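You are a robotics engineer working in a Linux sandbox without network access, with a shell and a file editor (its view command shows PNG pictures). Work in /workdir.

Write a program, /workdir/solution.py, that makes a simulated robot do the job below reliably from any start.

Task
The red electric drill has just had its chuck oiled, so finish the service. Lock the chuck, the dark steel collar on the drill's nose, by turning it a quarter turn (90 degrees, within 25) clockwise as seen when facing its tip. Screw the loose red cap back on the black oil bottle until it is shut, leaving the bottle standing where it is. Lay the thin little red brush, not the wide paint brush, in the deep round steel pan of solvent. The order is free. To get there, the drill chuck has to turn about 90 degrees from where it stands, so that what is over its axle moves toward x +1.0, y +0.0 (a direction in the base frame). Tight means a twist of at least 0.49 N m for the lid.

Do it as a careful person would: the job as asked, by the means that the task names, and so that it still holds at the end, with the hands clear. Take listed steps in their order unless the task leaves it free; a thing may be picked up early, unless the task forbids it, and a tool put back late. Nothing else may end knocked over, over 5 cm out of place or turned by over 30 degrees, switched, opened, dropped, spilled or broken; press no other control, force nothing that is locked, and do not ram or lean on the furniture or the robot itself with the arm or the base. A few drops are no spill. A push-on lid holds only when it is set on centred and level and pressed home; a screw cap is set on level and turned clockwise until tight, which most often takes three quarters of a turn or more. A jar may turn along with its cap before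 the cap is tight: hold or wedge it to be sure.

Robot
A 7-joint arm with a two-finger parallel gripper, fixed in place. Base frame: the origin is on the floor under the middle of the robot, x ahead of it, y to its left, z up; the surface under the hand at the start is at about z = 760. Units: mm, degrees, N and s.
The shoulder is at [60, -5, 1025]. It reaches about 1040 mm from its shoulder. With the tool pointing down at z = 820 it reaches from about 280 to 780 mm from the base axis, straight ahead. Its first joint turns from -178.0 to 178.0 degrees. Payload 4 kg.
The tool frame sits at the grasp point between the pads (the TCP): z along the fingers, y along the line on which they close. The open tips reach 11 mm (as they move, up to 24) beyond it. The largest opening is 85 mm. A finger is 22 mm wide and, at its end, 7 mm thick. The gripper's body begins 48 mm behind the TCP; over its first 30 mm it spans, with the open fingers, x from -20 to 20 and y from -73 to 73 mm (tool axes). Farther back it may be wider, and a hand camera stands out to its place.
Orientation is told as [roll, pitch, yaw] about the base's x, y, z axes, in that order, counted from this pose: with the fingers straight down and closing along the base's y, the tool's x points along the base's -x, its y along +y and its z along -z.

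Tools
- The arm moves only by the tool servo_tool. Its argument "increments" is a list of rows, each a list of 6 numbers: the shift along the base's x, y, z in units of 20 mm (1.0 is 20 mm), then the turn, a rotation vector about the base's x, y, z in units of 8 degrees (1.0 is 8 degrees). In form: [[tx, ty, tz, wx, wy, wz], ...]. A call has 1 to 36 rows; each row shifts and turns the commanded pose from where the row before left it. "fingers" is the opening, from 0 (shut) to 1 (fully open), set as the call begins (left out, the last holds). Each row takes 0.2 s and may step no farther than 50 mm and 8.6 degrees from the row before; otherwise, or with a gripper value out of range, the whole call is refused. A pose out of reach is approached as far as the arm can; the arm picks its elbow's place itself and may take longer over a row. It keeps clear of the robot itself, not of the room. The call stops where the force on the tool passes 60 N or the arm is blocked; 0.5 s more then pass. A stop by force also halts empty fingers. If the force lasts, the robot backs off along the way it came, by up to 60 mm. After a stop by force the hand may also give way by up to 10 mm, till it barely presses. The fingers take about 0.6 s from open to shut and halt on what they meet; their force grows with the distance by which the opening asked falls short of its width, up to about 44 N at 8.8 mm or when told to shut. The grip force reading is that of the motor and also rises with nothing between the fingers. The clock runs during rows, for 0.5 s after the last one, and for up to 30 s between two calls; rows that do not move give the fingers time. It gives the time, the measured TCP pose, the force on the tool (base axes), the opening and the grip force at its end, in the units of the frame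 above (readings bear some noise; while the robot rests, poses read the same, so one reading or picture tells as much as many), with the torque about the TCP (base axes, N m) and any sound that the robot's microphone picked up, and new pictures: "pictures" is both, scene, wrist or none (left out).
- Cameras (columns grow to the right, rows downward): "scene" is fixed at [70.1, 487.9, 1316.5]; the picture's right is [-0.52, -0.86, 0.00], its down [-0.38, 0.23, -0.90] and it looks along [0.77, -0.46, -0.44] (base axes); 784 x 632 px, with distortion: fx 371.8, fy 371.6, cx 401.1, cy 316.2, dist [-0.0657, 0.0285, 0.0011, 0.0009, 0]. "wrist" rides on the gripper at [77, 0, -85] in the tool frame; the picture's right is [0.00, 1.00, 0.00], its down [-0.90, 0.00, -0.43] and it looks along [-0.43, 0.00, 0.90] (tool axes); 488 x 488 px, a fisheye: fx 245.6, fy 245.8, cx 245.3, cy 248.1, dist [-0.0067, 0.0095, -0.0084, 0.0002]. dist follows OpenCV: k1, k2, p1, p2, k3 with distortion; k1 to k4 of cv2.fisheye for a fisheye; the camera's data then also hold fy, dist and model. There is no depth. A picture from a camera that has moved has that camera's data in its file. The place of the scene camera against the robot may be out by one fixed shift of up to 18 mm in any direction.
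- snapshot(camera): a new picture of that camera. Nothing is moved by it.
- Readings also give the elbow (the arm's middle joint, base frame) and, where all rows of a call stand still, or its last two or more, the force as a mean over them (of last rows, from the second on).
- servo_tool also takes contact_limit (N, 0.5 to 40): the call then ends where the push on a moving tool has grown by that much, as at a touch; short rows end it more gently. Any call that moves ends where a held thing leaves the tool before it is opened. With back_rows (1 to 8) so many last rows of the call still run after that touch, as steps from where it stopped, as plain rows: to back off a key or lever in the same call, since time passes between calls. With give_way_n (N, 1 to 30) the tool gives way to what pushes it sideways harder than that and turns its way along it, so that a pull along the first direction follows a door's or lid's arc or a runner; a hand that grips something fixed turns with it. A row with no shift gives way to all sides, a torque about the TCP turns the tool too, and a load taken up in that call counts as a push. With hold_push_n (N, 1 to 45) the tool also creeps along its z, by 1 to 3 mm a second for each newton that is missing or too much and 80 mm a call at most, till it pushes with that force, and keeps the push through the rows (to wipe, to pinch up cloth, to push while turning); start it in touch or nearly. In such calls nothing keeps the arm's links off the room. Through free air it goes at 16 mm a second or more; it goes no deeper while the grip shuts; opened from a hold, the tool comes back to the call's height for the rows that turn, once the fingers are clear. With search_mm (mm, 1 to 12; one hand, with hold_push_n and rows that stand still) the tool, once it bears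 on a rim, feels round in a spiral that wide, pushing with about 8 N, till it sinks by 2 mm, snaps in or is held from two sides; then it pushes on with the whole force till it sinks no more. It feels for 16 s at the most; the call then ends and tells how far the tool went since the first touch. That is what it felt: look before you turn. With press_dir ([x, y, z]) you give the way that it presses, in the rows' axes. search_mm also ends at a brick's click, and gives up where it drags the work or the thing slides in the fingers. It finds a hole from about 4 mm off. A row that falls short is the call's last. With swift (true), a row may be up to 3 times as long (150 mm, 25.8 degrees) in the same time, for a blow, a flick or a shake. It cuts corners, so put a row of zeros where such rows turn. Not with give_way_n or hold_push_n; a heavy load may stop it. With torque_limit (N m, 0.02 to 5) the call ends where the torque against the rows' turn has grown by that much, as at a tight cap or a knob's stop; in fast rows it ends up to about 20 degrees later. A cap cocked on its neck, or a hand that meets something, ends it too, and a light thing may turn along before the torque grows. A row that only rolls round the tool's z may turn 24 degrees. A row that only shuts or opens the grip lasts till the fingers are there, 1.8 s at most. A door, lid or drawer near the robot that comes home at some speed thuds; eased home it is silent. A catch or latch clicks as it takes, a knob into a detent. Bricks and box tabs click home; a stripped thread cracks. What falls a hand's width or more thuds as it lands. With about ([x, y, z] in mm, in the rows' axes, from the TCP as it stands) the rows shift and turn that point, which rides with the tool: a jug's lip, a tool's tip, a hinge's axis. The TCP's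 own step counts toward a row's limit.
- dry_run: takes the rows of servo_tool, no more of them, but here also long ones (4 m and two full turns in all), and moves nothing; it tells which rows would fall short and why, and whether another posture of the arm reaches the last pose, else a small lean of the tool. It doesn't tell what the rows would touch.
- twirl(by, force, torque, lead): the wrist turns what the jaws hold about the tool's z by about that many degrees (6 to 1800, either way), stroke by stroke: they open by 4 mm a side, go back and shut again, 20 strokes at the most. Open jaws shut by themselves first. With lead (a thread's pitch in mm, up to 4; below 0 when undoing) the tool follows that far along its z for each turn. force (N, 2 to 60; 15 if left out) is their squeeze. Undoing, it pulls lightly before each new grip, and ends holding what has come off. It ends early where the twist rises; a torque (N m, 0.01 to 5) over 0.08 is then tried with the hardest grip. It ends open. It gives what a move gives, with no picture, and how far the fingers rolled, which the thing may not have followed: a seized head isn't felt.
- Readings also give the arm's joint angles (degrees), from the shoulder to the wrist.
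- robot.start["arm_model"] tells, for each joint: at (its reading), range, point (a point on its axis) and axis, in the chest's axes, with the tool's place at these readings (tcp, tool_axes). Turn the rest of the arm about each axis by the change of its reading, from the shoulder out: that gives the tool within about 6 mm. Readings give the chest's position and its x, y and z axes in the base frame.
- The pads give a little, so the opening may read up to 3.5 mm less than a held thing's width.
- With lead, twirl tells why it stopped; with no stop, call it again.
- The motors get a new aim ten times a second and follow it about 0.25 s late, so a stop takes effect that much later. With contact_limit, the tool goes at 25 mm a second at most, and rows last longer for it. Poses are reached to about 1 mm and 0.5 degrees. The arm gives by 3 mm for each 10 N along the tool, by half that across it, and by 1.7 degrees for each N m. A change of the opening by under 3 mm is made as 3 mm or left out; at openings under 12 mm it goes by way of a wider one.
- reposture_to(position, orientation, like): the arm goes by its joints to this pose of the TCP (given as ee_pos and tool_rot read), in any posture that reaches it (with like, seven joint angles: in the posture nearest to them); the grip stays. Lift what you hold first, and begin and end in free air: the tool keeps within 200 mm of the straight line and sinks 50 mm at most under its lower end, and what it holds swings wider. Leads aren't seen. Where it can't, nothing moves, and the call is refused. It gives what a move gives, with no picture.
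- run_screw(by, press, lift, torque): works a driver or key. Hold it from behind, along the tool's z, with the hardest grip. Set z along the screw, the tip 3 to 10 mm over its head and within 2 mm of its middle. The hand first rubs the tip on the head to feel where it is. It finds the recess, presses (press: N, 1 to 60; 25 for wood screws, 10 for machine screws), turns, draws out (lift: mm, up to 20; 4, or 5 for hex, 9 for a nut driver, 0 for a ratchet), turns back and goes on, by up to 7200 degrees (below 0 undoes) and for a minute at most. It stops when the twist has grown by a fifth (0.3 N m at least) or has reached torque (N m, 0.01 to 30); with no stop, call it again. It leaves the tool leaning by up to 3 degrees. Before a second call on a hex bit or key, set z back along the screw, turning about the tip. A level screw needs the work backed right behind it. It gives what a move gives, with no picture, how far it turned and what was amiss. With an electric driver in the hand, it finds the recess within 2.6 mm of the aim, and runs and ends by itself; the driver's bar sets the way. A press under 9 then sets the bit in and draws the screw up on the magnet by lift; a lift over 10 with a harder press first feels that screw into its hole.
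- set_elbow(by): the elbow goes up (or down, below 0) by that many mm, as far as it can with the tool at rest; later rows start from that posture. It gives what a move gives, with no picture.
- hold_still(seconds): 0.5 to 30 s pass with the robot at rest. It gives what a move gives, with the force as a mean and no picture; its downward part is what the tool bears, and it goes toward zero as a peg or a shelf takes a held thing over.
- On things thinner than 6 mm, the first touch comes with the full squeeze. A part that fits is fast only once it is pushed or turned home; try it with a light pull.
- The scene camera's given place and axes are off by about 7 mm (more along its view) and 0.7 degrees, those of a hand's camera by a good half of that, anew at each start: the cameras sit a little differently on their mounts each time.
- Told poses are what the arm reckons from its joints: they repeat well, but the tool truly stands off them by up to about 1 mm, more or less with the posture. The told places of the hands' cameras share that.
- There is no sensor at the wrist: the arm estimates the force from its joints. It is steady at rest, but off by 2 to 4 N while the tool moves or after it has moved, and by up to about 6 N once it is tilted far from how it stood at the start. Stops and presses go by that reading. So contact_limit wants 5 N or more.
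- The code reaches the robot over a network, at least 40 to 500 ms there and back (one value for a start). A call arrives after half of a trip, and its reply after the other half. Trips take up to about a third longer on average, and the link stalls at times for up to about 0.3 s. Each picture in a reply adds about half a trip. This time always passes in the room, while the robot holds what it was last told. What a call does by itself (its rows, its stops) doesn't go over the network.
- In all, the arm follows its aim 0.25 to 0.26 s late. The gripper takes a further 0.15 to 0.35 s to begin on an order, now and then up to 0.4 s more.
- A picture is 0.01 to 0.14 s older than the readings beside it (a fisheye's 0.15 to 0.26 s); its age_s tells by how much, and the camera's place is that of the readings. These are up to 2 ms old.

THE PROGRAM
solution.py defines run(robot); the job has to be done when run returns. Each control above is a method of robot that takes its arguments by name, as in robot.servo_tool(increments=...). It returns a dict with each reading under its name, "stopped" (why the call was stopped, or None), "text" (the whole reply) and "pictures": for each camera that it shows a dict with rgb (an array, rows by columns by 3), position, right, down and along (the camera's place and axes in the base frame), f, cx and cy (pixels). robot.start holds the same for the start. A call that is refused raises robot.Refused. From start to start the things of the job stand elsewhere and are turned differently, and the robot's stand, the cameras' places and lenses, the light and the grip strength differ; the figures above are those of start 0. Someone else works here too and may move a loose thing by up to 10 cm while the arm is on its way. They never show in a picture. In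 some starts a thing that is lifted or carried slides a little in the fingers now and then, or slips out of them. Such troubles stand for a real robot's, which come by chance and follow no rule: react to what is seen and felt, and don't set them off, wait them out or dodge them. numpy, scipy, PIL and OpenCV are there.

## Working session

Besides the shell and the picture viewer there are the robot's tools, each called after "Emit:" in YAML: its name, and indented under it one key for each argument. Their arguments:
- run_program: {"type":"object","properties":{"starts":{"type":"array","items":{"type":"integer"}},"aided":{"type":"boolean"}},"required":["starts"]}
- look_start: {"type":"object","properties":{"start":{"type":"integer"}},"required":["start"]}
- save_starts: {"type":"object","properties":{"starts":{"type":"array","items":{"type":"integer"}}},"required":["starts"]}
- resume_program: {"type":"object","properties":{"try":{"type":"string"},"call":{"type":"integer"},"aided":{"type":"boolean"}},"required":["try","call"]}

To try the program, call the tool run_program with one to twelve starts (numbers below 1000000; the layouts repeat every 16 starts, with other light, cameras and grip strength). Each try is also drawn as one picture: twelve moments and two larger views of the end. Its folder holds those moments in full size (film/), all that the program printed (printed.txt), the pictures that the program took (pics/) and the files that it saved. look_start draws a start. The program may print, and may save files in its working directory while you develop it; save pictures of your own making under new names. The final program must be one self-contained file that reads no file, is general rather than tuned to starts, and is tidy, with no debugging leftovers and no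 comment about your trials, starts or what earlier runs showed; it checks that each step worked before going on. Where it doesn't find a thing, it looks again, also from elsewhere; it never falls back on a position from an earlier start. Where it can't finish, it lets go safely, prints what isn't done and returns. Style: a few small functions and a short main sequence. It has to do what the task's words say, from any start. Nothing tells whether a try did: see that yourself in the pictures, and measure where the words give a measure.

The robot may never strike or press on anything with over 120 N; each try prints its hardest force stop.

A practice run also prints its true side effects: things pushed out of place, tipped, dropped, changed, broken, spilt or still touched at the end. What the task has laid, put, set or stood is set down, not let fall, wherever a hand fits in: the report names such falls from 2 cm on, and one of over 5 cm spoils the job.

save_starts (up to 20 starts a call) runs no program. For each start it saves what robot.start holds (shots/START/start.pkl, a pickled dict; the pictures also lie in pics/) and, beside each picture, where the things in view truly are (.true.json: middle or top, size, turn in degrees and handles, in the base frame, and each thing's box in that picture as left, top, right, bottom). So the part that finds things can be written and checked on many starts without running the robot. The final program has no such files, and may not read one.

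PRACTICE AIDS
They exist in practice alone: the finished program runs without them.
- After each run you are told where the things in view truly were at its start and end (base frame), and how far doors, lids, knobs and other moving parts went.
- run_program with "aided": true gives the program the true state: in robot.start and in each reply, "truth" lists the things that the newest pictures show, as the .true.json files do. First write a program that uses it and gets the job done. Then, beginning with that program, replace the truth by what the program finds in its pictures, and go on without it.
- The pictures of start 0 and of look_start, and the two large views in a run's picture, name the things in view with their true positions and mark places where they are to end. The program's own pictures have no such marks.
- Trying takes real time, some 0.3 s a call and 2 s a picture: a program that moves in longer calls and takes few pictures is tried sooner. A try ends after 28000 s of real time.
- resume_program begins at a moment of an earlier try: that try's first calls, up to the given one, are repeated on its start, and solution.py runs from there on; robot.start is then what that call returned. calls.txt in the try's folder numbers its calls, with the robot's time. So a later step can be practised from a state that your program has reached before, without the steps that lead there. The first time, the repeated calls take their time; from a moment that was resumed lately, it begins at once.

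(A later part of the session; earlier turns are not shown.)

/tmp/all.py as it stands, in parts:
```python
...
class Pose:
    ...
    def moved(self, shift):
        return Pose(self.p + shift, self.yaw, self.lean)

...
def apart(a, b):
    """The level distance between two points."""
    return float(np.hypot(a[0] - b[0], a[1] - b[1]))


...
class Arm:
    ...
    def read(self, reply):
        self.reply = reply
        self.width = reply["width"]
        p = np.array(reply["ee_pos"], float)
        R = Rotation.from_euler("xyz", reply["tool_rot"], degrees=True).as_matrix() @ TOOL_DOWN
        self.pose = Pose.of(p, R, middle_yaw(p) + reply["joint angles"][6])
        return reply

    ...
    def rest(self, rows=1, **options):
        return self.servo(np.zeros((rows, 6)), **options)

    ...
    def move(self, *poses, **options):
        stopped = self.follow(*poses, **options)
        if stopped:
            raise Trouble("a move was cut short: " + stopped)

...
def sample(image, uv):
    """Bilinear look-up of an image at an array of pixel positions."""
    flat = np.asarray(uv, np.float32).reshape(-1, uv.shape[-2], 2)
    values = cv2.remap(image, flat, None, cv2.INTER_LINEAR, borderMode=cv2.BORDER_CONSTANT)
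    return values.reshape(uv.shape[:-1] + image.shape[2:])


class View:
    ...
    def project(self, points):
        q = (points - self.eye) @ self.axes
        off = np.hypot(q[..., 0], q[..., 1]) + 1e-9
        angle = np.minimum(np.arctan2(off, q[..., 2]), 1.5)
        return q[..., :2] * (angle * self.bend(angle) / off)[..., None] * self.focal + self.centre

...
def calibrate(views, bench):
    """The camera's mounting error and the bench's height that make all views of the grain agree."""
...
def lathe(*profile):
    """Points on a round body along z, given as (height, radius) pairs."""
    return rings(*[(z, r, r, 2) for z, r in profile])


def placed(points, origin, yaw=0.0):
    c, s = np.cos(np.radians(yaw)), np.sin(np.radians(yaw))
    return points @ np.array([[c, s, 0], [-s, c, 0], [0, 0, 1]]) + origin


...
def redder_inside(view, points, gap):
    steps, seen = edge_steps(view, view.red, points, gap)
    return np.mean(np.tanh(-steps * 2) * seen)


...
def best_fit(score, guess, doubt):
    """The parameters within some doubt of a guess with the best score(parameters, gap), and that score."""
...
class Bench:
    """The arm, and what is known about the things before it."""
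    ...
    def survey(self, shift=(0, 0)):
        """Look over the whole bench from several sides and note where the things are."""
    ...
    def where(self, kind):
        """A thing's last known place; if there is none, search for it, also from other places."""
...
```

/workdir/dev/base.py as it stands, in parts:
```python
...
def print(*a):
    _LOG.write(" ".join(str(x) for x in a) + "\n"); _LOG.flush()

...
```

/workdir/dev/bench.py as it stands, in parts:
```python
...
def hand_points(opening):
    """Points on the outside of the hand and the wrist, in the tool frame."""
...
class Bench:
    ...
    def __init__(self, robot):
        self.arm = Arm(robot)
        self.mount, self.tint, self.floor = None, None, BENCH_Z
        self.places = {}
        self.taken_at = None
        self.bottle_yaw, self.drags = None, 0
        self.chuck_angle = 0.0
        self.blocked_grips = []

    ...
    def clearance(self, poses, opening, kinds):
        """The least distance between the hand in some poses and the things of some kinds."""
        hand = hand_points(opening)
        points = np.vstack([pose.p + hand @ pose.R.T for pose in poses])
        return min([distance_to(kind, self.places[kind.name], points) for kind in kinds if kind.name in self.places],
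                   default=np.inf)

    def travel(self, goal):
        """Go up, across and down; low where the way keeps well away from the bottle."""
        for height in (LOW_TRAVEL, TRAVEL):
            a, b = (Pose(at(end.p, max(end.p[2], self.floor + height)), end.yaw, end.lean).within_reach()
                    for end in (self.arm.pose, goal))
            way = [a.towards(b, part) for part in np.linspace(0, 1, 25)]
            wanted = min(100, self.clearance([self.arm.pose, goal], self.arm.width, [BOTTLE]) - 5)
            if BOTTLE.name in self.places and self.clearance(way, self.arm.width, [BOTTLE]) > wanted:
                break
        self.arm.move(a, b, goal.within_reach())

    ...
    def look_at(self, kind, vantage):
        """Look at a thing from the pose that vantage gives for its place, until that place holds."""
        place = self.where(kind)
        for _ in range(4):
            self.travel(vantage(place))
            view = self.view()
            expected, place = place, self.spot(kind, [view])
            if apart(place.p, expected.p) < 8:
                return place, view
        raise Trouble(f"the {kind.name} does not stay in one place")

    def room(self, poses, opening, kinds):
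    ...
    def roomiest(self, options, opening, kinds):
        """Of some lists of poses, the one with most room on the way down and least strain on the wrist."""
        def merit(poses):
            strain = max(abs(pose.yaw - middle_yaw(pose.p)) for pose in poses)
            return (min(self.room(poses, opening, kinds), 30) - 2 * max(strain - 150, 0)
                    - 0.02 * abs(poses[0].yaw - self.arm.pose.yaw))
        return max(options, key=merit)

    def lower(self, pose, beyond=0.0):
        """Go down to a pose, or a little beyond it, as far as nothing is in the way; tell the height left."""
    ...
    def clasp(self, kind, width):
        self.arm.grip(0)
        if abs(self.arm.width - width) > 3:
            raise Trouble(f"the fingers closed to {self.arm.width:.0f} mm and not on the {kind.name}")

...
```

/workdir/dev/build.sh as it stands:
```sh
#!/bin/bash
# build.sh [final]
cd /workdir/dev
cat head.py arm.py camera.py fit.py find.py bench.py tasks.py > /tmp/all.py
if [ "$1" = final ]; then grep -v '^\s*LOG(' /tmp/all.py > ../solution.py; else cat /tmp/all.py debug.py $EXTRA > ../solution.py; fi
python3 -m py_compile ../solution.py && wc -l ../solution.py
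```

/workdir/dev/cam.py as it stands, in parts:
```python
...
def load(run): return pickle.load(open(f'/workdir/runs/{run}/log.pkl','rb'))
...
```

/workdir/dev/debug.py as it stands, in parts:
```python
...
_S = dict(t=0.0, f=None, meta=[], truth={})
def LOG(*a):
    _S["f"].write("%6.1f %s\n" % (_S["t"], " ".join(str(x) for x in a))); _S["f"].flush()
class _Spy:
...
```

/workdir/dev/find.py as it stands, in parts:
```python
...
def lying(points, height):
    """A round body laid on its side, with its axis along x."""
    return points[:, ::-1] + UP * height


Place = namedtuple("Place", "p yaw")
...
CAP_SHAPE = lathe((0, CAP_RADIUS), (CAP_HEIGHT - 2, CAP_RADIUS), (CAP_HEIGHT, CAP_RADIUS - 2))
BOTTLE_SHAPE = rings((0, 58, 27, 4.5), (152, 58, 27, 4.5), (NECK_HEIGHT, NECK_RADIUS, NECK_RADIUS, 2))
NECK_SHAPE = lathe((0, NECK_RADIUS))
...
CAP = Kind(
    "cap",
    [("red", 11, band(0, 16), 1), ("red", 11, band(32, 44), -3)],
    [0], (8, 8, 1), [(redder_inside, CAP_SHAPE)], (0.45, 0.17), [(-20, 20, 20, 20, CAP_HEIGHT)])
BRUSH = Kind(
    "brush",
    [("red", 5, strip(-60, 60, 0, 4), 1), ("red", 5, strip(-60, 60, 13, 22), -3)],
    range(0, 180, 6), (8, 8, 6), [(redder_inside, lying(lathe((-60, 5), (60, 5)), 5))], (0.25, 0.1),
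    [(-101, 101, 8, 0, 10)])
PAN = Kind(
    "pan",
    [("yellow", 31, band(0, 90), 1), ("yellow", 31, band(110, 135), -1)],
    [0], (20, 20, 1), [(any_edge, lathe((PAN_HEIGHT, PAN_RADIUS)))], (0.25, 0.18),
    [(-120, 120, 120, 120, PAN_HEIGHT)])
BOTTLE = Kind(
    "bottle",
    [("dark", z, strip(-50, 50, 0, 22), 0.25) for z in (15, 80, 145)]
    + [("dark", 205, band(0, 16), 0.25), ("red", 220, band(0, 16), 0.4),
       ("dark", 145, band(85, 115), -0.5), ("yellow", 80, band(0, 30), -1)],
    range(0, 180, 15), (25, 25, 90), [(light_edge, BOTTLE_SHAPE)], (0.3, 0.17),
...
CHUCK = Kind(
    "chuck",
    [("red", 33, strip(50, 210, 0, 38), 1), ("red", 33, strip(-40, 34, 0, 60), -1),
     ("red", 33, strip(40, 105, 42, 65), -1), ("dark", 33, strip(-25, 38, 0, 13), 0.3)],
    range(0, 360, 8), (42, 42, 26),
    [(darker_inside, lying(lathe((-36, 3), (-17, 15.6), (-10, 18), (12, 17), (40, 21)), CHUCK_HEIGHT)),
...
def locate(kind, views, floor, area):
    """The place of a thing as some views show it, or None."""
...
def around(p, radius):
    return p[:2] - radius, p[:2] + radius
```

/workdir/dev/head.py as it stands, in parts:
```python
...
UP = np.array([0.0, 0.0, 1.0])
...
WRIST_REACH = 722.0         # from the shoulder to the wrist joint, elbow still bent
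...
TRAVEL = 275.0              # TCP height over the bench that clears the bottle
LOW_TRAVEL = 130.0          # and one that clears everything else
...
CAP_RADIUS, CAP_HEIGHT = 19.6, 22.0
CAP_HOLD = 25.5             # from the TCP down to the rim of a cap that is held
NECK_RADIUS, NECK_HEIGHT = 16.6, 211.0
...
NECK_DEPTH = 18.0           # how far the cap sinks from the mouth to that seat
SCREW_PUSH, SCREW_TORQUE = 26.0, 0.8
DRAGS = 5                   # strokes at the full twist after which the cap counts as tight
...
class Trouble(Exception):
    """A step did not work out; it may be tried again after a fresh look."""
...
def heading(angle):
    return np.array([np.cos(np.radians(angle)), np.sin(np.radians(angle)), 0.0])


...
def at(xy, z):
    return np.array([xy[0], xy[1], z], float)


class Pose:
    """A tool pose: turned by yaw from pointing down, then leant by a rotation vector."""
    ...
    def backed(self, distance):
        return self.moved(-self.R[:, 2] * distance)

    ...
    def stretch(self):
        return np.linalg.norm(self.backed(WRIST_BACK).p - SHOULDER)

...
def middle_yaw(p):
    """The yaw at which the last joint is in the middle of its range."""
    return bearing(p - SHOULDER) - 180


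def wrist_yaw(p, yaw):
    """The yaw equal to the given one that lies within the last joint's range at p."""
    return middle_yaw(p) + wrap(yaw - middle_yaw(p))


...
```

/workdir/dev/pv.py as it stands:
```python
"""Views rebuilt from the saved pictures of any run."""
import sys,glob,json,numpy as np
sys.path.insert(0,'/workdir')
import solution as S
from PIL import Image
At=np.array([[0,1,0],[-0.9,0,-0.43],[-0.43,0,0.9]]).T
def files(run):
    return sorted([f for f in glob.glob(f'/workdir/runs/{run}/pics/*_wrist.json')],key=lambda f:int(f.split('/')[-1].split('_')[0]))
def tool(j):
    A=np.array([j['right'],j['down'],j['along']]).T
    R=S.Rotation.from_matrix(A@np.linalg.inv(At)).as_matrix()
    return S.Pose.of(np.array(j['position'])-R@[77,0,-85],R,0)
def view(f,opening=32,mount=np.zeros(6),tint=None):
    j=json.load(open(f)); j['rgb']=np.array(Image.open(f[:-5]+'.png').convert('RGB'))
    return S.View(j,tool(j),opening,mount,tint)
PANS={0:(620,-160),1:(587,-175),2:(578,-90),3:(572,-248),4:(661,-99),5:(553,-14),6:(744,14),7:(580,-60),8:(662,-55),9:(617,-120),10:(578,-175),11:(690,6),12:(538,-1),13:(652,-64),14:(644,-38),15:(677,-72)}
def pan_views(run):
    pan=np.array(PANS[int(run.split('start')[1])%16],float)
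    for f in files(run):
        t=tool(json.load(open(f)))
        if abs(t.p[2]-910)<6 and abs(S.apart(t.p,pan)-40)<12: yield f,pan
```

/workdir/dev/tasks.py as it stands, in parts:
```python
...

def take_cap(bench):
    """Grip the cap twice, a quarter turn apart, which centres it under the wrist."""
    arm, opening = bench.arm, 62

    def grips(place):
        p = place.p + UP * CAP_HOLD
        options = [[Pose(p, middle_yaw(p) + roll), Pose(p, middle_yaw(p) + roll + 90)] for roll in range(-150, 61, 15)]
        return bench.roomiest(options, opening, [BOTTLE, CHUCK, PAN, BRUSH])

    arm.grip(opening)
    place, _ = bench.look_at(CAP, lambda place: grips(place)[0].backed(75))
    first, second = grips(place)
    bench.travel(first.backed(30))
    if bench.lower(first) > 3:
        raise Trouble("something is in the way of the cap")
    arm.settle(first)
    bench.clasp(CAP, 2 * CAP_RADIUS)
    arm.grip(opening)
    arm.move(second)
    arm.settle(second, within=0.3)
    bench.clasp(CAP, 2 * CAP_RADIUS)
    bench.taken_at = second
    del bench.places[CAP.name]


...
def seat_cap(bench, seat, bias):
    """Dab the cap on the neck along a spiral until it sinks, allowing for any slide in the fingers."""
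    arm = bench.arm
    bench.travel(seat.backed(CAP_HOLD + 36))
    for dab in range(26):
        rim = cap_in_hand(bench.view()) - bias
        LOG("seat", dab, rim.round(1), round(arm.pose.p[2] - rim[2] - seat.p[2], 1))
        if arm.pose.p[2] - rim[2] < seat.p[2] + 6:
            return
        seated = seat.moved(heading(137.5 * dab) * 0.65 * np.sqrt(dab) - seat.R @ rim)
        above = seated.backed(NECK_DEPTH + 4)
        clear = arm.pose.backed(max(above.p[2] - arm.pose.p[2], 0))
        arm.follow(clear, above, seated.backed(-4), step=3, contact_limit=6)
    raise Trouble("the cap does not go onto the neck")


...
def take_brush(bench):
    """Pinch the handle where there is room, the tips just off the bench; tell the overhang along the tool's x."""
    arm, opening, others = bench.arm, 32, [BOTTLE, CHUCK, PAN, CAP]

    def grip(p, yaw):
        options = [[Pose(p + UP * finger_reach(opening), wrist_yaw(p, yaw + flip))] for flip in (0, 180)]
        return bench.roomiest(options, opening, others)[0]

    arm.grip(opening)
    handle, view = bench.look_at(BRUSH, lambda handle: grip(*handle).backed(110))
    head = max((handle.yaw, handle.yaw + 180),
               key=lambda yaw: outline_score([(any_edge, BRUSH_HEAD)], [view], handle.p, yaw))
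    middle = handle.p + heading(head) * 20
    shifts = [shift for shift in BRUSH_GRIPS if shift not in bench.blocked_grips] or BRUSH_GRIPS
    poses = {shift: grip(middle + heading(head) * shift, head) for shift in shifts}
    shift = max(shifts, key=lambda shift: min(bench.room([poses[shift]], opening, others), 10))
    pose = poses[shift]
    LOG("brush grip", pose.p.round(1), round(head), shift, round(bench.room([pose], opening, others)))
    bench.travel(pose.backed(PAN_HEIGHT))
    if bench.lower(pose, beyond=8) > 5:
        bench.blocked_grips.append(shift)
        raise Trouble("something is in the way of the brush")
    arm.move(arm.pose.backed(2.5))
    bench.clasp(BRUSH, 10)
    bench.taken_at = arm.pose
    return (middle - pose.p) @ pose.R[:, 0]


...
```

View /tmp/sheet.png

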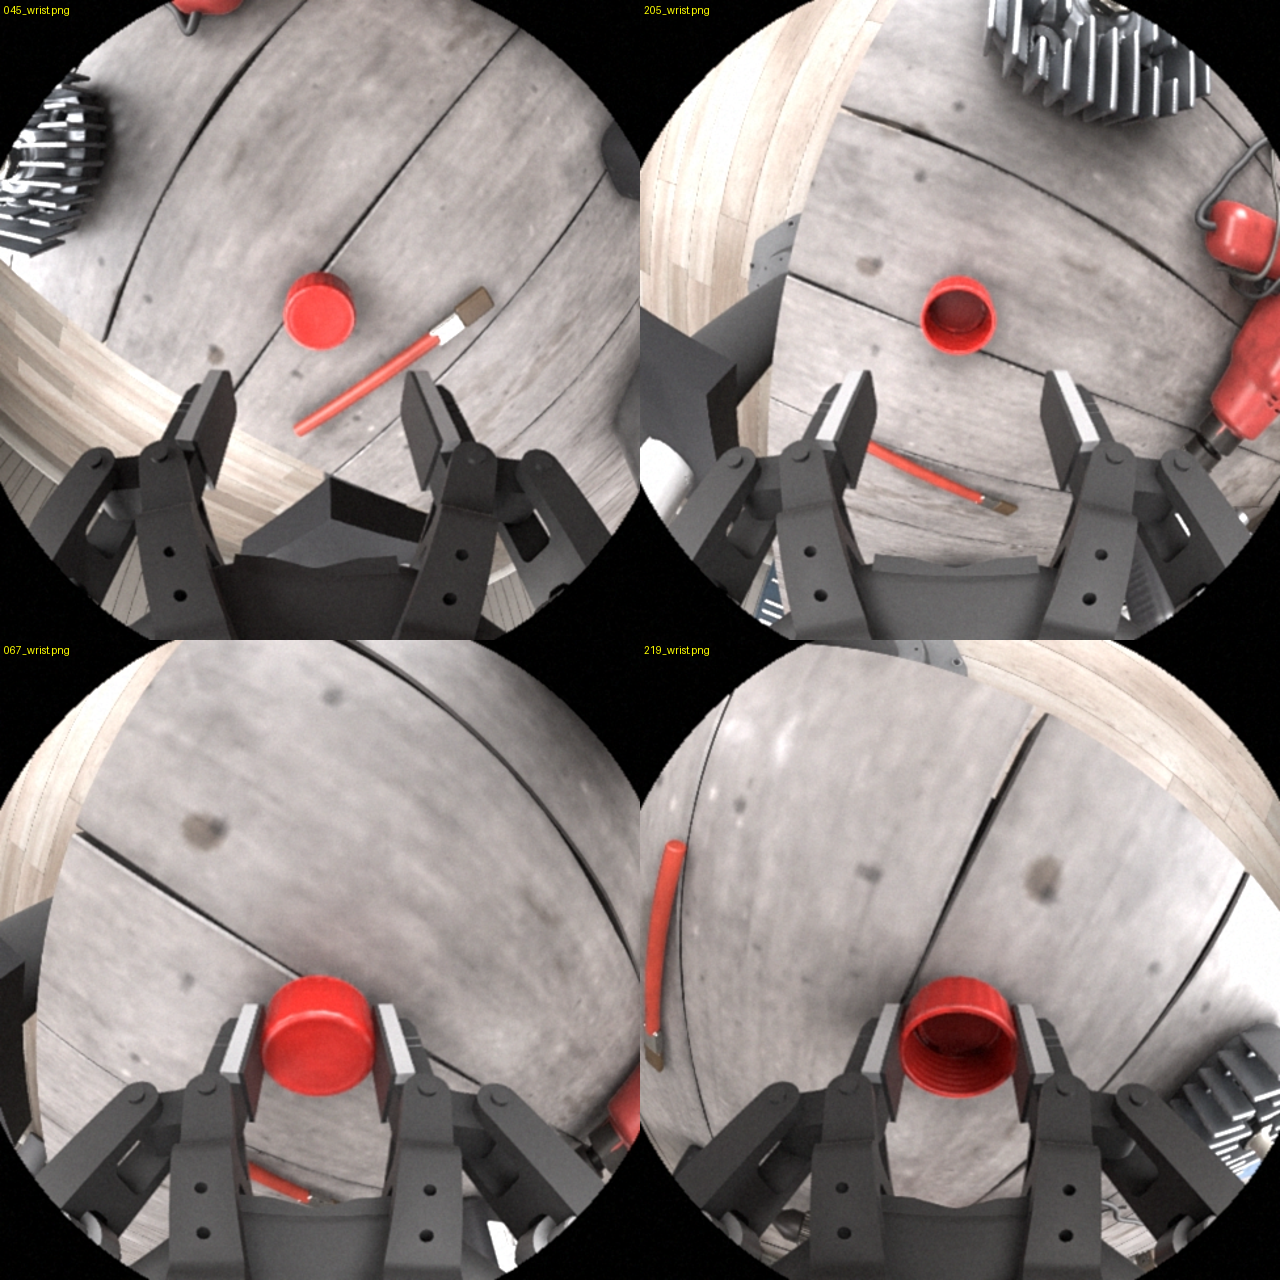

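```bash
cd /workdir/dev && python3 - <<'EOF'
import re
def sub(f,a,b):
    s=open(f).read(); assert s.count(a)==1,(f,a,s.count(a)); open(f,'w').write(s.replace(a,b))

sub('bench.py','''        self.taken_at = None
        self.bottle_yaw''','''        self.taken_at, self.load = None, None
        self.bottle_yaw''')
sub('bench.py','''        """The least distance between the hand in some poses and the things of some kinds."""
        hand = hand_points(opening)
''','''        """The least distance between the hand, with its load, in some poses and the things of some kinds."""
        hand = np.vstack([hand_points(opening), self.load]) if self.taken_at else hand_points(opening)
''')
sub('bench.py','''        """Go up, across and down; low where the way keeps well away from the bottle."""
        for height in (LOW_TRAVEL, TRAVEL):
''','''        """Go up, across and down, as low as the bottle allows."""
        at_ends = self.clearance([self.arm.pose, goal], self.arm.width, [BOTTLE])
        for height, wanted in ((LOW_TRAVEL, np.clip(at_ends - 5, 10, 100)), (TRAVEL, 10), (TRAVEL + 45, 0)):
''')
sub('bench.py','''            wanted = min(100, self.clearance([self.arm.pose, goal], self.arm.width, [BOTTLE]) - 5)
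''','')
sub('tasks.py','''    bench.taken_at = second
''','''    bench.taken_at, bench.load = second, CAP_SHAPE * [1, 1, -1] + UP * CAP_HOLD
''')
sub('tasks.py','''    bench.taken_at = arm.pose
    return (middle - pose.p) @ pose.R[:, 0]
''','''    overhang = (middle - pose.p) @ pose.R[:, 0]
    bench.taken_at, bench.load = arm.pose, np.linspace((overhang - 101, 0, 26), (overhang + 101, 0, 26), 15)
    return overhang
''')
sub('tasks.py','for dab in range(26):','for dab in range(DABS):')
sub('tasks.py','heading(137.5 * dab) * 0.65 * np.sqrt(dab) -','heading(137.5 * dab) * dab / 16 -')
sub('head.py','SCREW_PUSH, SCREW_TORQUE','''DABS = 56                   # tries at setting the cap on the neck before it is gripped afresh
SCREW_PUSH, SCREW_TORQUE''')

sub('tasks.py','''def take_cap(bench):''','''def tip_cap(bench, place, yaws, heights):
    """Tip the cap a quarter turn about the line between the fingers, from each height of its middle to the next."""
    arm, opening = bench.arm, 50

    def leant(yaw, angle, height):
        return Pose(place.p + UP * height, wrist_yaw(place.p, yaw), heading(yaw + 90) * angle).backed(16)

    options = [[leant(yaw, angle, heights[0]) for angle in (0, -33, 25, 50)] for yaw in yaws]
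    reachable = [poses for poses in options if all(300 < pose.stretch() < WRIST_REACH for pose in poses)]
    yaw = bench.roomiest(reachable or options, opening, [BOTTLE, CHUCK, PAN, BRUSH])[0].yaw
    LOG("tip", round(yaw - middle_yaw(place.p)), len(reachable))
    arm.grip(opening)
    bench.travel(leant(yaw, 0, 60))
    for before, after in zip(heights, heights[1:]):
        arm.move(leant(yaw, -33, before), contact_limit=12)
        bench.clasp(CAP, 2 * CAP_RADIUS)
        arm.move(leant(yaw, -33, 35), leant(yaw, 50, 35), contact_limit=12)
        bench.lower(leant(yaw, 50, after), beyond=3)
        arm.grip(opening)
    arm.move(leant(yaw, 50, 60), leant(yaw, 0, 60))


def right_cap(bench, place, view):
    """Start to right a cap that lies on its side or shows its dark inside; tell whether it did."""
    side, score = best_fit(lambda q, gap: redder_inside(view, placed(CAP_ON_SIDE, at(q, bench.floor), q[2]), gap),
                           (*place.p[:2], 0), (20, 20, 90))
    middle, rim = (np.median(sample(view.light, view.project(lathe((CAP_HEIGHT, r)) + place.p))) for r in (9, 18))
    LOG("attitude", round(score, 2), round(redder_inside(view, CAP_SHAPE + place.p, 1.5), 2), side.round(), round(middle - rim, 2))
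    if score > redder_inside(view, CAP_SHAPE + place.p, 1.5):
        tip_cap(bench, Place(at(side, bench.floor), 0), (side[2], side[2] + 180), (CAP_RADIUS, CAP_HEIGHT / 2))
    elif middle < rim - 0.3:
        tip_cap(bench, place, range(0, 360, 20), (CAP_HEIGHT / 2, CAP_RADIUS, CAP_HEIGHT / 2))
    else:
        return False
    return True


def take_cap(bench):''')
sub('tasks.py','''    arm.grip(opening)
    place, _ = bench.look_at(CAP, lambda place: grips(place)[0].backed(75))
''','''    for _ in range(4):
        arm.grip(opening)
        place, view = bench.look_at(CAP, lambda place: grips(place)[0].backed(75))
        if not right_cap(bench, place, view):
            break
    else:
        raise Trouble("the cap does not stand the right way up")
''')
sub('find.py','''BOTTLE_SHAPE =''','''CAP_ON_SIDE = lying(CAP_SHAPE - UP * CAP_HEIGHT / 2, CAP_RADIUS)
BOTTLE_SHAPE =''')
EOF
./build.sh
cat > att.py <<'EOF'
import sys; sys.path.insert(0,'/workdir/dev')
from pv import *
from multiprocessing import Pool
S.LOG=lambda *a:None
def one(run):
    F=files(run); out=[]
    tint=view(F[1],85).tint
    V=[view(f,85,tint=tint) for f in F[1:7]]
    mount,floor,n=S.calibrate(V,760.)
    for f in F:
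        t=tool(json.load(open(f)))
        if abs(t.p[2]-860.5)<3 and np.linalg.norm(t.lean)<3:
            w=view(f,62,mount,tint); place=S.locate(S.CAP,[w],floor,S.around(t.p,130))
            if not place: out.append((run,f[-14:],None)); continue
            side,score=S.best_fit(lambda q,gap:S.redder_inside(w,S.placed(S.CAP_ON_SIDE,S.at(q,floor),q[2]),gap),(*place.p[:2],0),(20,20,90))
            m,r=(np.median(S.sample(w.light,w.project(S.lathe((22,r))+place.p))) for r in (9,18))
            out.append((run,f[-14:],'side %.2f up %.2f inside %.2f'%(score,S.redder_inside(w,S.CAP_SHAPE+place.p,1.5),m-r)))
    return out
runs=[r.split('/')[-1] for p in sys.argv[1:] for r in sorted(glob.glob(f'/workdir/runs/{p}*'))]
with Pool(4) as P:
    for o in P.imap(one,runs):
        for l in o: print(*l)
EOF
cd /workdir && nproc && python3 dev/att.py 017 020 021
```

```text
1052 ../solution.py
2
017_start100 046_wrist.json side 0.33 up 0.57 inside 0.01
017_start101 043_wrist.json side 0.35 up 0.50 inside -0.13
017_start102 044_wrist.json side 0.32 up 0.54 inside -0.04
017_start103 043_wrist.json side 0.35 up 0.52 inside -0.06
017_start104 043_wrist.json side 0.33 up 0.56 inside -0.06
017_start105 043_wrist.json side 0.34 up 0.53 inside -0.07
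017_start106 045_wrist.json side 0.34 up 0.47 inside -0.11
017_start107 045_wrist.json side 0.32 up 0.54 inside -0.07
017_start108 044_wrist.json side 0.32 up 0.52 inside -0.08
017_start109 044_wrist.json side 0.31 up 0.52 inside -0.06
017_start110 043_wrist.json side 0.34 up 0.56 inside -0.05
017_start111 043_wrist.json side 0.33 up 0.56 inside -0.05
020_start2000 042_wrist.json side 0.31 up 0.51 inside -0.08
020_start2001 042_wrist.json side 0.32 up 0.54 inside -0.07
020_start2002 044_wrist.json side 0.32 up 0.56 inside -0.06
020_start2003 043_wrist.json side 0.33 up 0.59 inside -0.04
020_start3108 046_wrist.json side 0.32 up 0.51 inside 0.05
020_start3109 044_wrist.json side 0.37 up 0.52 inside -0.12
020_start3110 043_wrist.json side 0.33 up 0.56 inside -0.04
020_start3111 043_wrist.json side 0.33 up 0.53 inside -0.06
020_start4216 043_wrist.json side 0.32 up 0.55 inside -0.05
020_start4217 044_wrist.json side 0.32 up 0.55 inside -0.06
020_start4217 111_wrist.json side 0.34 up 0.54 inside 0.05
020_start4218 042_wrist.json side 0.36 up 0.50 inside -0.11
020_start4219 044_wrist.json side 0.34 up 0.59 inside -0.07
021_start4219 044_wrist.json side 0.34 up 0.59 inside -0.07
021_start51020 044_wrist.json side 0.33 up 0.53 inside -0.11
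021_start51021 046_wrist.json side 0.33 up 0.58 inside -0.06
021_start51022 044_wrist.json side 0.33 up 0.55 inside -0.05
021_start51023 046_wrist.json side 0.33 up 0.56 inside -0.09
021_start62000 043_wrist.json side 0.34 up 0.55 inside -0.06
021_start62001 043_wrist.json side 0.33 up 0.56 inside -0.06
021_start62002 042_wrist.json side 0.33 up 0.52 inside -0.06
021_start62003 045_wrist.json side 0.33 up 0.56 inside -0.06
021_start73012 043_wrist.json side 0.34 up 0.56 inside 0.07
021_start73013 045_wrist.json side 0.32 up 0.48 inside -0.14
021_start73013 205_wrist.json side 0.35 up 0.49 inside -0.47
021_start73014 045_wrist.json side 0.33 up 0.55 inside -0.05
```

```bash
cd /workdir && cat > dev/att2.py <<'EOF'
import sys; sys.path.insert(0,'/workdir/dev')
from pv import *
S.LOG=lambda *a:None
def one(run):
    F=files(run); out=[]
    tint=view(F[1],85).tint
    for f in F:
        t=tool(json.load(open(f)))
        if abs(t.p[2]-860.5)<3 and np.linalg.norm(t.lean)<3:
            w=view(f,62,np.array([0,0,5.,0,0,0]),tint); place=S.locate(S.CAP,[w],760.,S.around(t.p,130))
            if not place: continue
            r=w.colour[...,0].copy()
            g=lambda *rs:S.sample(r,w.project(S.lathe(*[(22,x) for x in rs])+place.p))
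            out.append((run,f[-14:],'%.2f %.2f %.2f'%(np.median(g(9))/np.median(g(18)),np.median(g(5,10))/np.percentile(g(17,18,19),75),np.percentile(g(4,8,12),20)/np.percentile(g(17,18,19),75))))
    return out
runs=[r.split('/')[-1] for p in sys.argv[1:] for r in sorted(glob.glob(f'/workdir/runs/{p}*'))]
for r in runs:
    for l in one(r): print(*l)
EOF
python3 dev/att2.py 017 020 021 | sort -k3 | awk 'NR<=8||NR>34'
```

```text
021_start73013 205_wrist.json 0.62 0.51 0.48
021_start73013 045_wrist.json 1.02 1.01 1.01
020_start3110 043_wrist.json 1.07 0.96 0.95
017_start108 044_wrist.json 1.07 0.99 0.98
021_start51020 044_wrist.json 1.09 1.01 1.01
020_start4218 042_wrist.json 1.10 1.04 1.03
021_start51023 046_wrist.json 1.11 0.96 0.96
020_start2000 042_wrist.json 1.11 0.98 0.96
021_start51021 046_wrist.json 1.39 1.08 1.06
020_start4217 111_wrist.json 1.40 1.10 1.08
020_start4219 044_wrist.json 1.42 1.00 0.99
021_start4219 044_wrist.json 1.43 1.01 1.00
```

```bash
cd /workdir/dev && python3 - <<'EOF'
s=open('tasks.py').read()
a=s.index('def right_cap'); b=s.index('    bench.travel(first.backed(30))')
s=s[:a]+'''def on_its_side(place, view):
    """The place of the cap, with the direction of its axis, if it lies on its side; else None."""
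    fit, score = best_fit(lambda q, gap: redder_inside(view, placed(CAP_ON_SIDE, at(q, place.p[2]), q[2]), gap),
                          (*place.p[:2], 0), (20, 20, 90))
    LOG("side", round(score, 2), round(redder_inside(view, CAP_SHAPE + place.p, 1.5), 2), fit.round())
    return Place(at(fit, place.p[2]), fit[2]) if score > redder_inside(view, CAP_SHAPE + place.p, 1.5) else None


def upside_down(place, view):
    """Whether the cap shows its inside, which is darker than its rim."""
    middle, rim = (sample(view.colour, view.project(lathe(*[(CAP_HEIGHT, r) for r in radii]) + place.p))[..., 0]
                   for radii in ((5, 10), (17, 18, 19)))
    LOG("inside", round(np.median(middle) / np.percentile(rim, 75), 2))
    return np.median(middle) < 0.75 * np.percentile(rim, 75)


def cap_grips(bench, place):
    """Two grips on the cap, a quarter turn apart, with room to turn from the one to the other."""
    p = place.p + UP * CAP_HOLD
    options = [[Pose(p, middle_yaw(p) + roll), Pose(p, middle_yaw(p) + roll + 90)] for roll in range(-150, 61, 15)]
    return bench.roomiest(options, CAP_OPENING, [BOTTLE, CHUCK, PAN, BRUSH])


def find_cap(bench):
    """The cap's place, once it stands the right way up; one that has fallen may need tipping."""
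    for _ in range(4):
        bench.arm.grip(CAP_OPENING)
        place, view = bench.look_at(CAP, lambda place: cap_grips(bench, place)[0].backed(75))
        side = on_its_side(place, view)
        if side:
            tip_cap(bench, side, (side.yaw, side.yaw + 180), (CAP_RADIUS, CAP_HEIGHT / 2))
        elif upside_down(place, view):
            tip_cap(bench, place, range(0, 360, 20), (CAP_HEIGHT / 2, CAP_RADIUS, CAP_HEIGHT / 2))
        else:
            return place
    raise Trouble("the cap does not stand the right way up")


def take_cap(bench):
    """Grip the cap twice, which centres it under the wrist."""
    arm = bench.arm
    first, second = cap_grips(bench, find_cap(bench))
'''+s[b:]
s=s.replace('''    bench.clasp(CAP, 2 * CAP_RADIUS)
    arm.grip(opening)
    arm.move(second)''','''    bench.clasp(CAP, 2 * CAP_RADIUS)
    arm.grip(CAP_OPENING)
    arm.move(second)''')
open('tasks.py','w').write(s)
s=open('head.py').read()
s=s.replace('CAP_HOLD = 25.5','CAP_OPENING = 62.0\nCAP_HOLD = 25.5')
open('head.py','w').write(s)
EOF
cat > x7.py <<'EOF'

def run(robot):
    _S["f"] = open("log.txt", "w"); robot = _Spy(robot)
    bench = Bench(robot); arm = bench.arm
    def st(tag):
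        arm.rest(pictures="both")
        LOG("#", tag, [(t["centre"], t["yaw"], t["tilt"]) for t in arm.reply.get("truth", []) if t["name"] == "lid"])
    try:
        bench.survey()
        st("start")
        find_cap(bench)
        st("found")
        for heights in ((11, 19.6, 11), (11, 19.6), (11, 19.6)):
            tip_cap(bench, bench.where(CAP), range(0, 360, 20), heights)
            st("tipped")
            arm.robot.hold_still(seconds=5)
            st("later")
            find_cap(bench)
            st("found")
    except Exception:
        LOG(traceback.format_exc())
    finally:
        pickle.dump(_S["meta"], open("meta.pkl", "wb"))
EOF
EXTRA=x7.py ./build.sh; grep snapshot ../runs/021_start73013/calls.txt | sed -n '44,51p'
```

```text
1086 ../solution.py
154 240.8 s snapshot
157 245.7 s snapshot
160 255.2 s snapshot
163 260.3 s snapshot
166 265.2 s snapshot
169 270.0 s snapshot
173 278.5 s snapshot
186 298.1 s snapshot
```

Emit:
resume_program:
  try: "021_start73013"
  call: 157
  aided: true

```text
start 73013: the program ran to its end; ended at 601 s after 182 calls; force stops 0; side effects: none; picture: runs/025_start73013/film.png
truly, at the start (base frame, mm): drill chuck middle [600.0, 381.0, 793.0], turned to -0.0 degrees (shut 0.0, open 360.0); motor oil bottle middle [627.0, 270.0, 871.0], turned -10.0 degrees; small grease brush middle [360.0, 319.0, 765.0], turned -13.0 degrees; parts wash pan middle [553.0, -14.0, 798.0], turned -75.0 degrees; lid middle [370.0, 380.0, 771.0], turned -90.0 degrees
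truly, at the end (base frame, mm): drill chuck middle [600.0, 381.0, 793.0], turned to -0.0 degrees (shut 0.0, open 360.0); motor oil bottle middle [641.0, 265.0, 871.0], turned -2.0 degrees; small grease brush middle [413.0, 261.0, 765.0], turned -13.0 degrees; parts wash pan middle [553.0, -14.0, 798.0], turned -75.0 degrees; lid middle [343.0, 423.0, 771.0], turned -12.0 degrees; spark plug middle [350.0, 600.0, 810.0], turned -70.0 degrees; cylinder head middle [350.0, 600.0, 782.0], turned -70.0 degrees; dark grey wire offcut middle [511.0, 574.0, 781.0]; drill trigger middle [554.0, 534.0, 777.0], slid to -0.0 (shut 0.0, open 6.0); black wire offcut middle [544.0, 567.0, 785.0]; electric drill middle [552.0, 503.0, 793.0], turned -90.0 degrees; blue shop rag middle [384.0, 827.0, 761.0], its own corners [[275.0, 922.0, 761.0], [286.0, 726.0, 763.0], [484.0, 737.0, 762.0], [472.0, 933.0, 762.0]], 100% lying open
truly, parts that move: drill chuck turns from 0 (shut) to 360 (open) degrees: -0 at the start, -0 to -0 on the way, -0 at the end; drill trigger slides from 0 (shut) to 6 (open) mm: -0 at the start, -0 to -0 on the way, -0 at the end
```

```bash
cd /workdir; dev/lg 025_start73013 150 | grep -v ' pic ' | head -80
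```

```text
 279.0 calibrated [ 1.1  1.9 10.6 -0.1 -0.  -0. ] 760.3 708
 279.0 locate bottle 6 [642.  265.2  -1.2] 0.64 0.36
 279.0 locate cap 6 [3.546e+02 4.183e+02 2.000e-01] 0.89 0.27
 279.0 locate chuck 6 [600.5 383.3  89.7] 0.72 0.24
 279.0 locate pan 6 [ 5.544e+02 -1.430e+01 -2.000e-01] 0.89 0.47
 279.0 locate brush 6 [392.3 267.3 166.4] 0.79 0.24
 289.3 # start [([355.0, 417.0, 771.0], 126.0, 180)]
 295.0 locate cap 1 [354.5 418.7   0.9] 0.77 0.51
 295.0 side 0.32 0.51 [354. 415. -79.]
 295.0 inside 0.44
 295.0 tip -95 12
 333.8 locate cap 1 [352.9 416.1   1. ] 0.77 0.44
 333.8 side 0.29 0.44 [356. 414.  -7.]
 333.8 inside 1.02
 335.3 # found [([354.0, 416.0, 771.0], -42.0, 0)]
 335.3 tip -95 12
 367.9 # tipped [([350.0, 418.0, 771.0], 147.0, 180)]
 374.7 # later [([350.0, 418.0, 771.0], 147.0, 180)]
 378.9 locate cap 1 [348.3 418.3   1.4] 0.77 0.49
 378.9 side 0.37 0.48 [352. 416. -19.]
 378.9 inside 0.37
 378.9 tip -95 12
 417.1 locate cap 1 [ 3.476e+02  4.170e+02 -2.000e-01] 0.77 0.43
 417.1 side 0.28 0.43 [350. 416.  -9.]
 417.1 inside 1.02
 418.7 # found [([348.0, 417.0, 771.0], -43.0, 0)]
 418.7 tip -95 12
 437.8 # tipped [([350.0, 419.0, 780.0], 50.0, 90)]
 444.7 # later [([350.0, 419.0, 780.0], 50.0, 90)]
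 448.8 locate cap 1 [345.3 422.5   1.1] 0.7 0.3
 448.8 side 0.51 0.3 [349. 419. -40.]
 448.8 tip -96 2
 470.8 locate cap 1 [347.8 419.6   0.6] 0.77 0.48
 470.8 side 0.34 0.48 [351. 418. -25.]
 470.8 inside 0.39
 470.8 tip -96 12
 508.6 locate cap 1 [ 3.463e+02  4.200e+02 -4.000e-01] 0.77 0.45
 508.6 side 0.29 0.45 [349. 417.  -4.]
 508.6 inside 1.02
 510.2 # found [([347.0, 420.0, 771.0], -16.0, 0)]
 510.2 tip -96 12
 529.1 # tipped [([349.0, 421.0, 780.0], 50.0, 90)]
 535.9 # later [([349.0, 421.0, 780.0], 50.0, 90)]
 540.0 locate cap 1 [344.4 424.4   1.7] 0.74 0.3
 540.0 side 0.53 0.3 [348. 421. -40.]
 540.0 tip -95 2
 562.0 locate cap 1 [346.9 422.3   0.9] 0.77 0.48
 562.0 side 0.34 0.48 [350. 421. -19.]
 562.0 inside 0.39
 562.0 tip -96 12
 599.4 locate cap 1 [342.4 423.6   0.5] 0.77 0.45
 599.4 side 0.3 0.44 [345. 421.  -2.]
 599.4 inside 1.02
 601.0 # found [([343.0, 423.0, 771.0], -12.0, 0)]
```

View /workdir/runs/025_start73013/film.png

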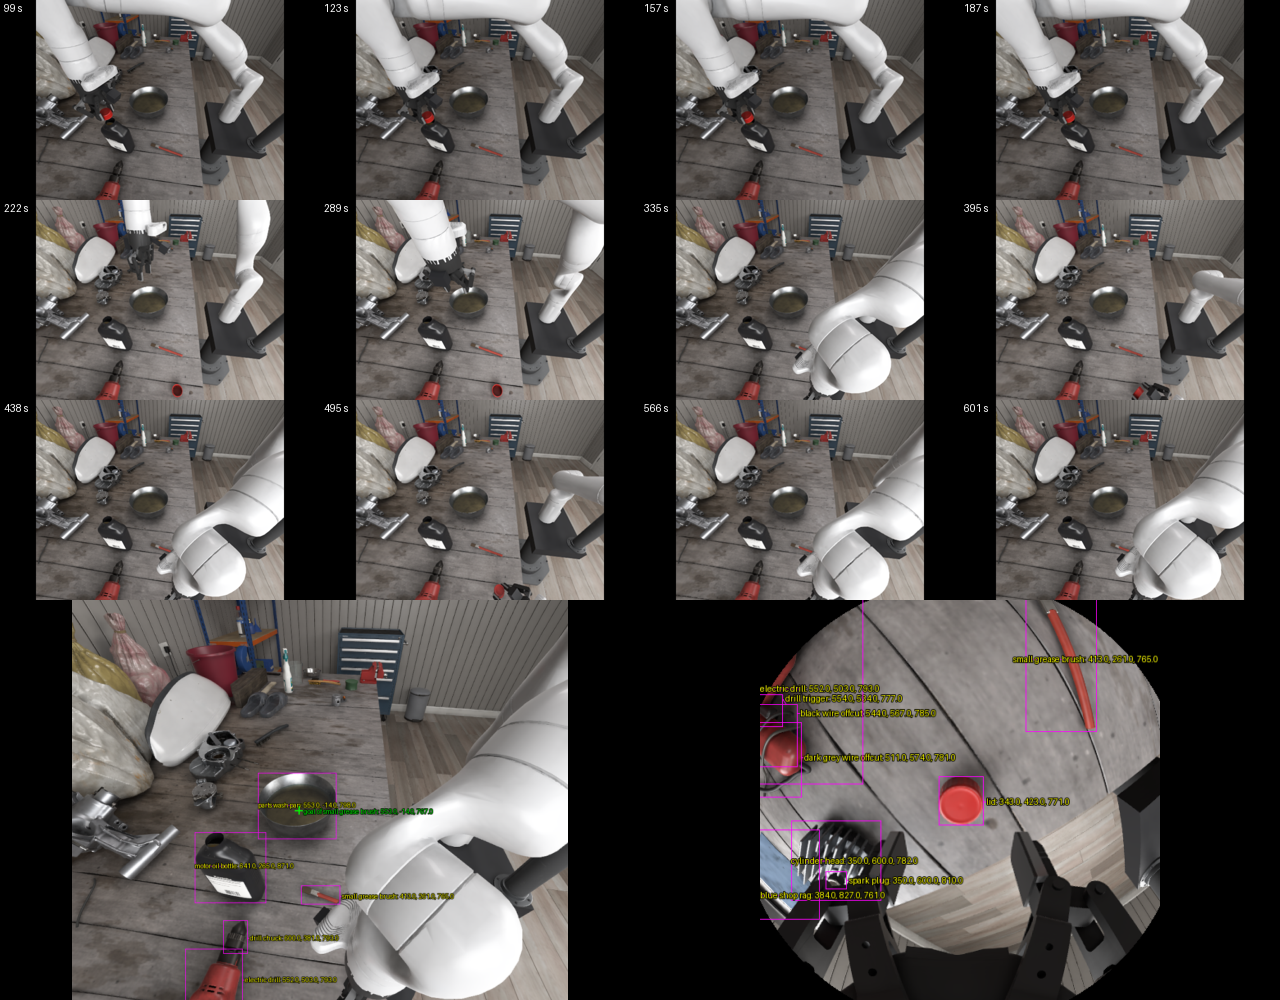

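```bash
cd /workdir/dev && cat > x8.py <<'EOF'

_PANS={0:(620,-160),1:(587,-175),2:(578,-90),3:(572,-248),4:(661,-99),5:(553,-14),6:(744,14),7:(580,-60),8:(662,-55),9:(617,-120),10:(578,-175),11:(690,6),12:(538,-1),13:(652,-64),14:(644,-38),15:(677,-72)}
_seat, _run2, _inspect = seat_cap, run, inspect_pan
def _drop(bench):
    arm = bench.arm
    arm.grip(arm.width + 20); arm.rest(5); arm.grip(0); arm.rest(pictures="both")
    LOG("# dropped", [(t["name"], t["centre"], t["tilt"]) for t in arm.reply.get("truth", []) if t["name"] in ("lid", "motor oil bottle", "small grease brush")])
    raise Trouble("dropped")
def seat_cap(bench, seat, bias):
    global DABS
    mode, arm = _S["mode"], bench.arm
    if _S.get("done") or mode in (4, 7): return _seat(bench, seat, bias)
    _S["done"] = True
    if mode == 0:
        keep, DABS = DABS, 3
        try: return _seat(bench, seat.moved(np.array([5., 0, 0])), bias)
        finally: DABS = keep
    if mode == 1: bench.travel(seat.moved(np.array([0, 1.5, 0])).backed(CAP_HOLD + 36))
    if mode == 3:
        bench.travel(seat.moved(np.array([2.5, 0, 0])).backed(CAP_HOLD + 36)); arm.move(arm.pose.backed(-17), step=3)
    if mode == 5: bench.travel(Pose(at(bench.places["chuck"].p + heading(bench.places["chuck"].yaw) * 20, bench.floor + TRAVEL), seat.yaw))
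    if mode == 6: bench.travel(Pose(at(bench.places["pan"].p + [-40, 30, 0], bench.floor + TRAVEL), seat.yaw))
    _drop(bench)
def inspect_pan(bench):
    if bench.taken_at and not _S.get("done") and _S["mode"] in (4, 7):
        _S["done"] = True
        pan = bench.places["pan"].p
        bench.travel(Pose(at(pan + [0, 150 if _S["mode"] == 4 else 110, 0], bench.floor + 150), bench.arm.pose.yaw))
        _drop(bench)
    return _inspect(bench)
def run(robot):
    pan = [t["centre"] for t in robot.start["truth"] if t["name"] == "parts wash pan"][0]
    _S["mode"] = min(_PANS, key=lambda k: apart(_PANS[k], pan))
    _run2(robot)
EOF
EXTRA=x8.py ./build.sh
```

```text
1097 ../solution.py
```

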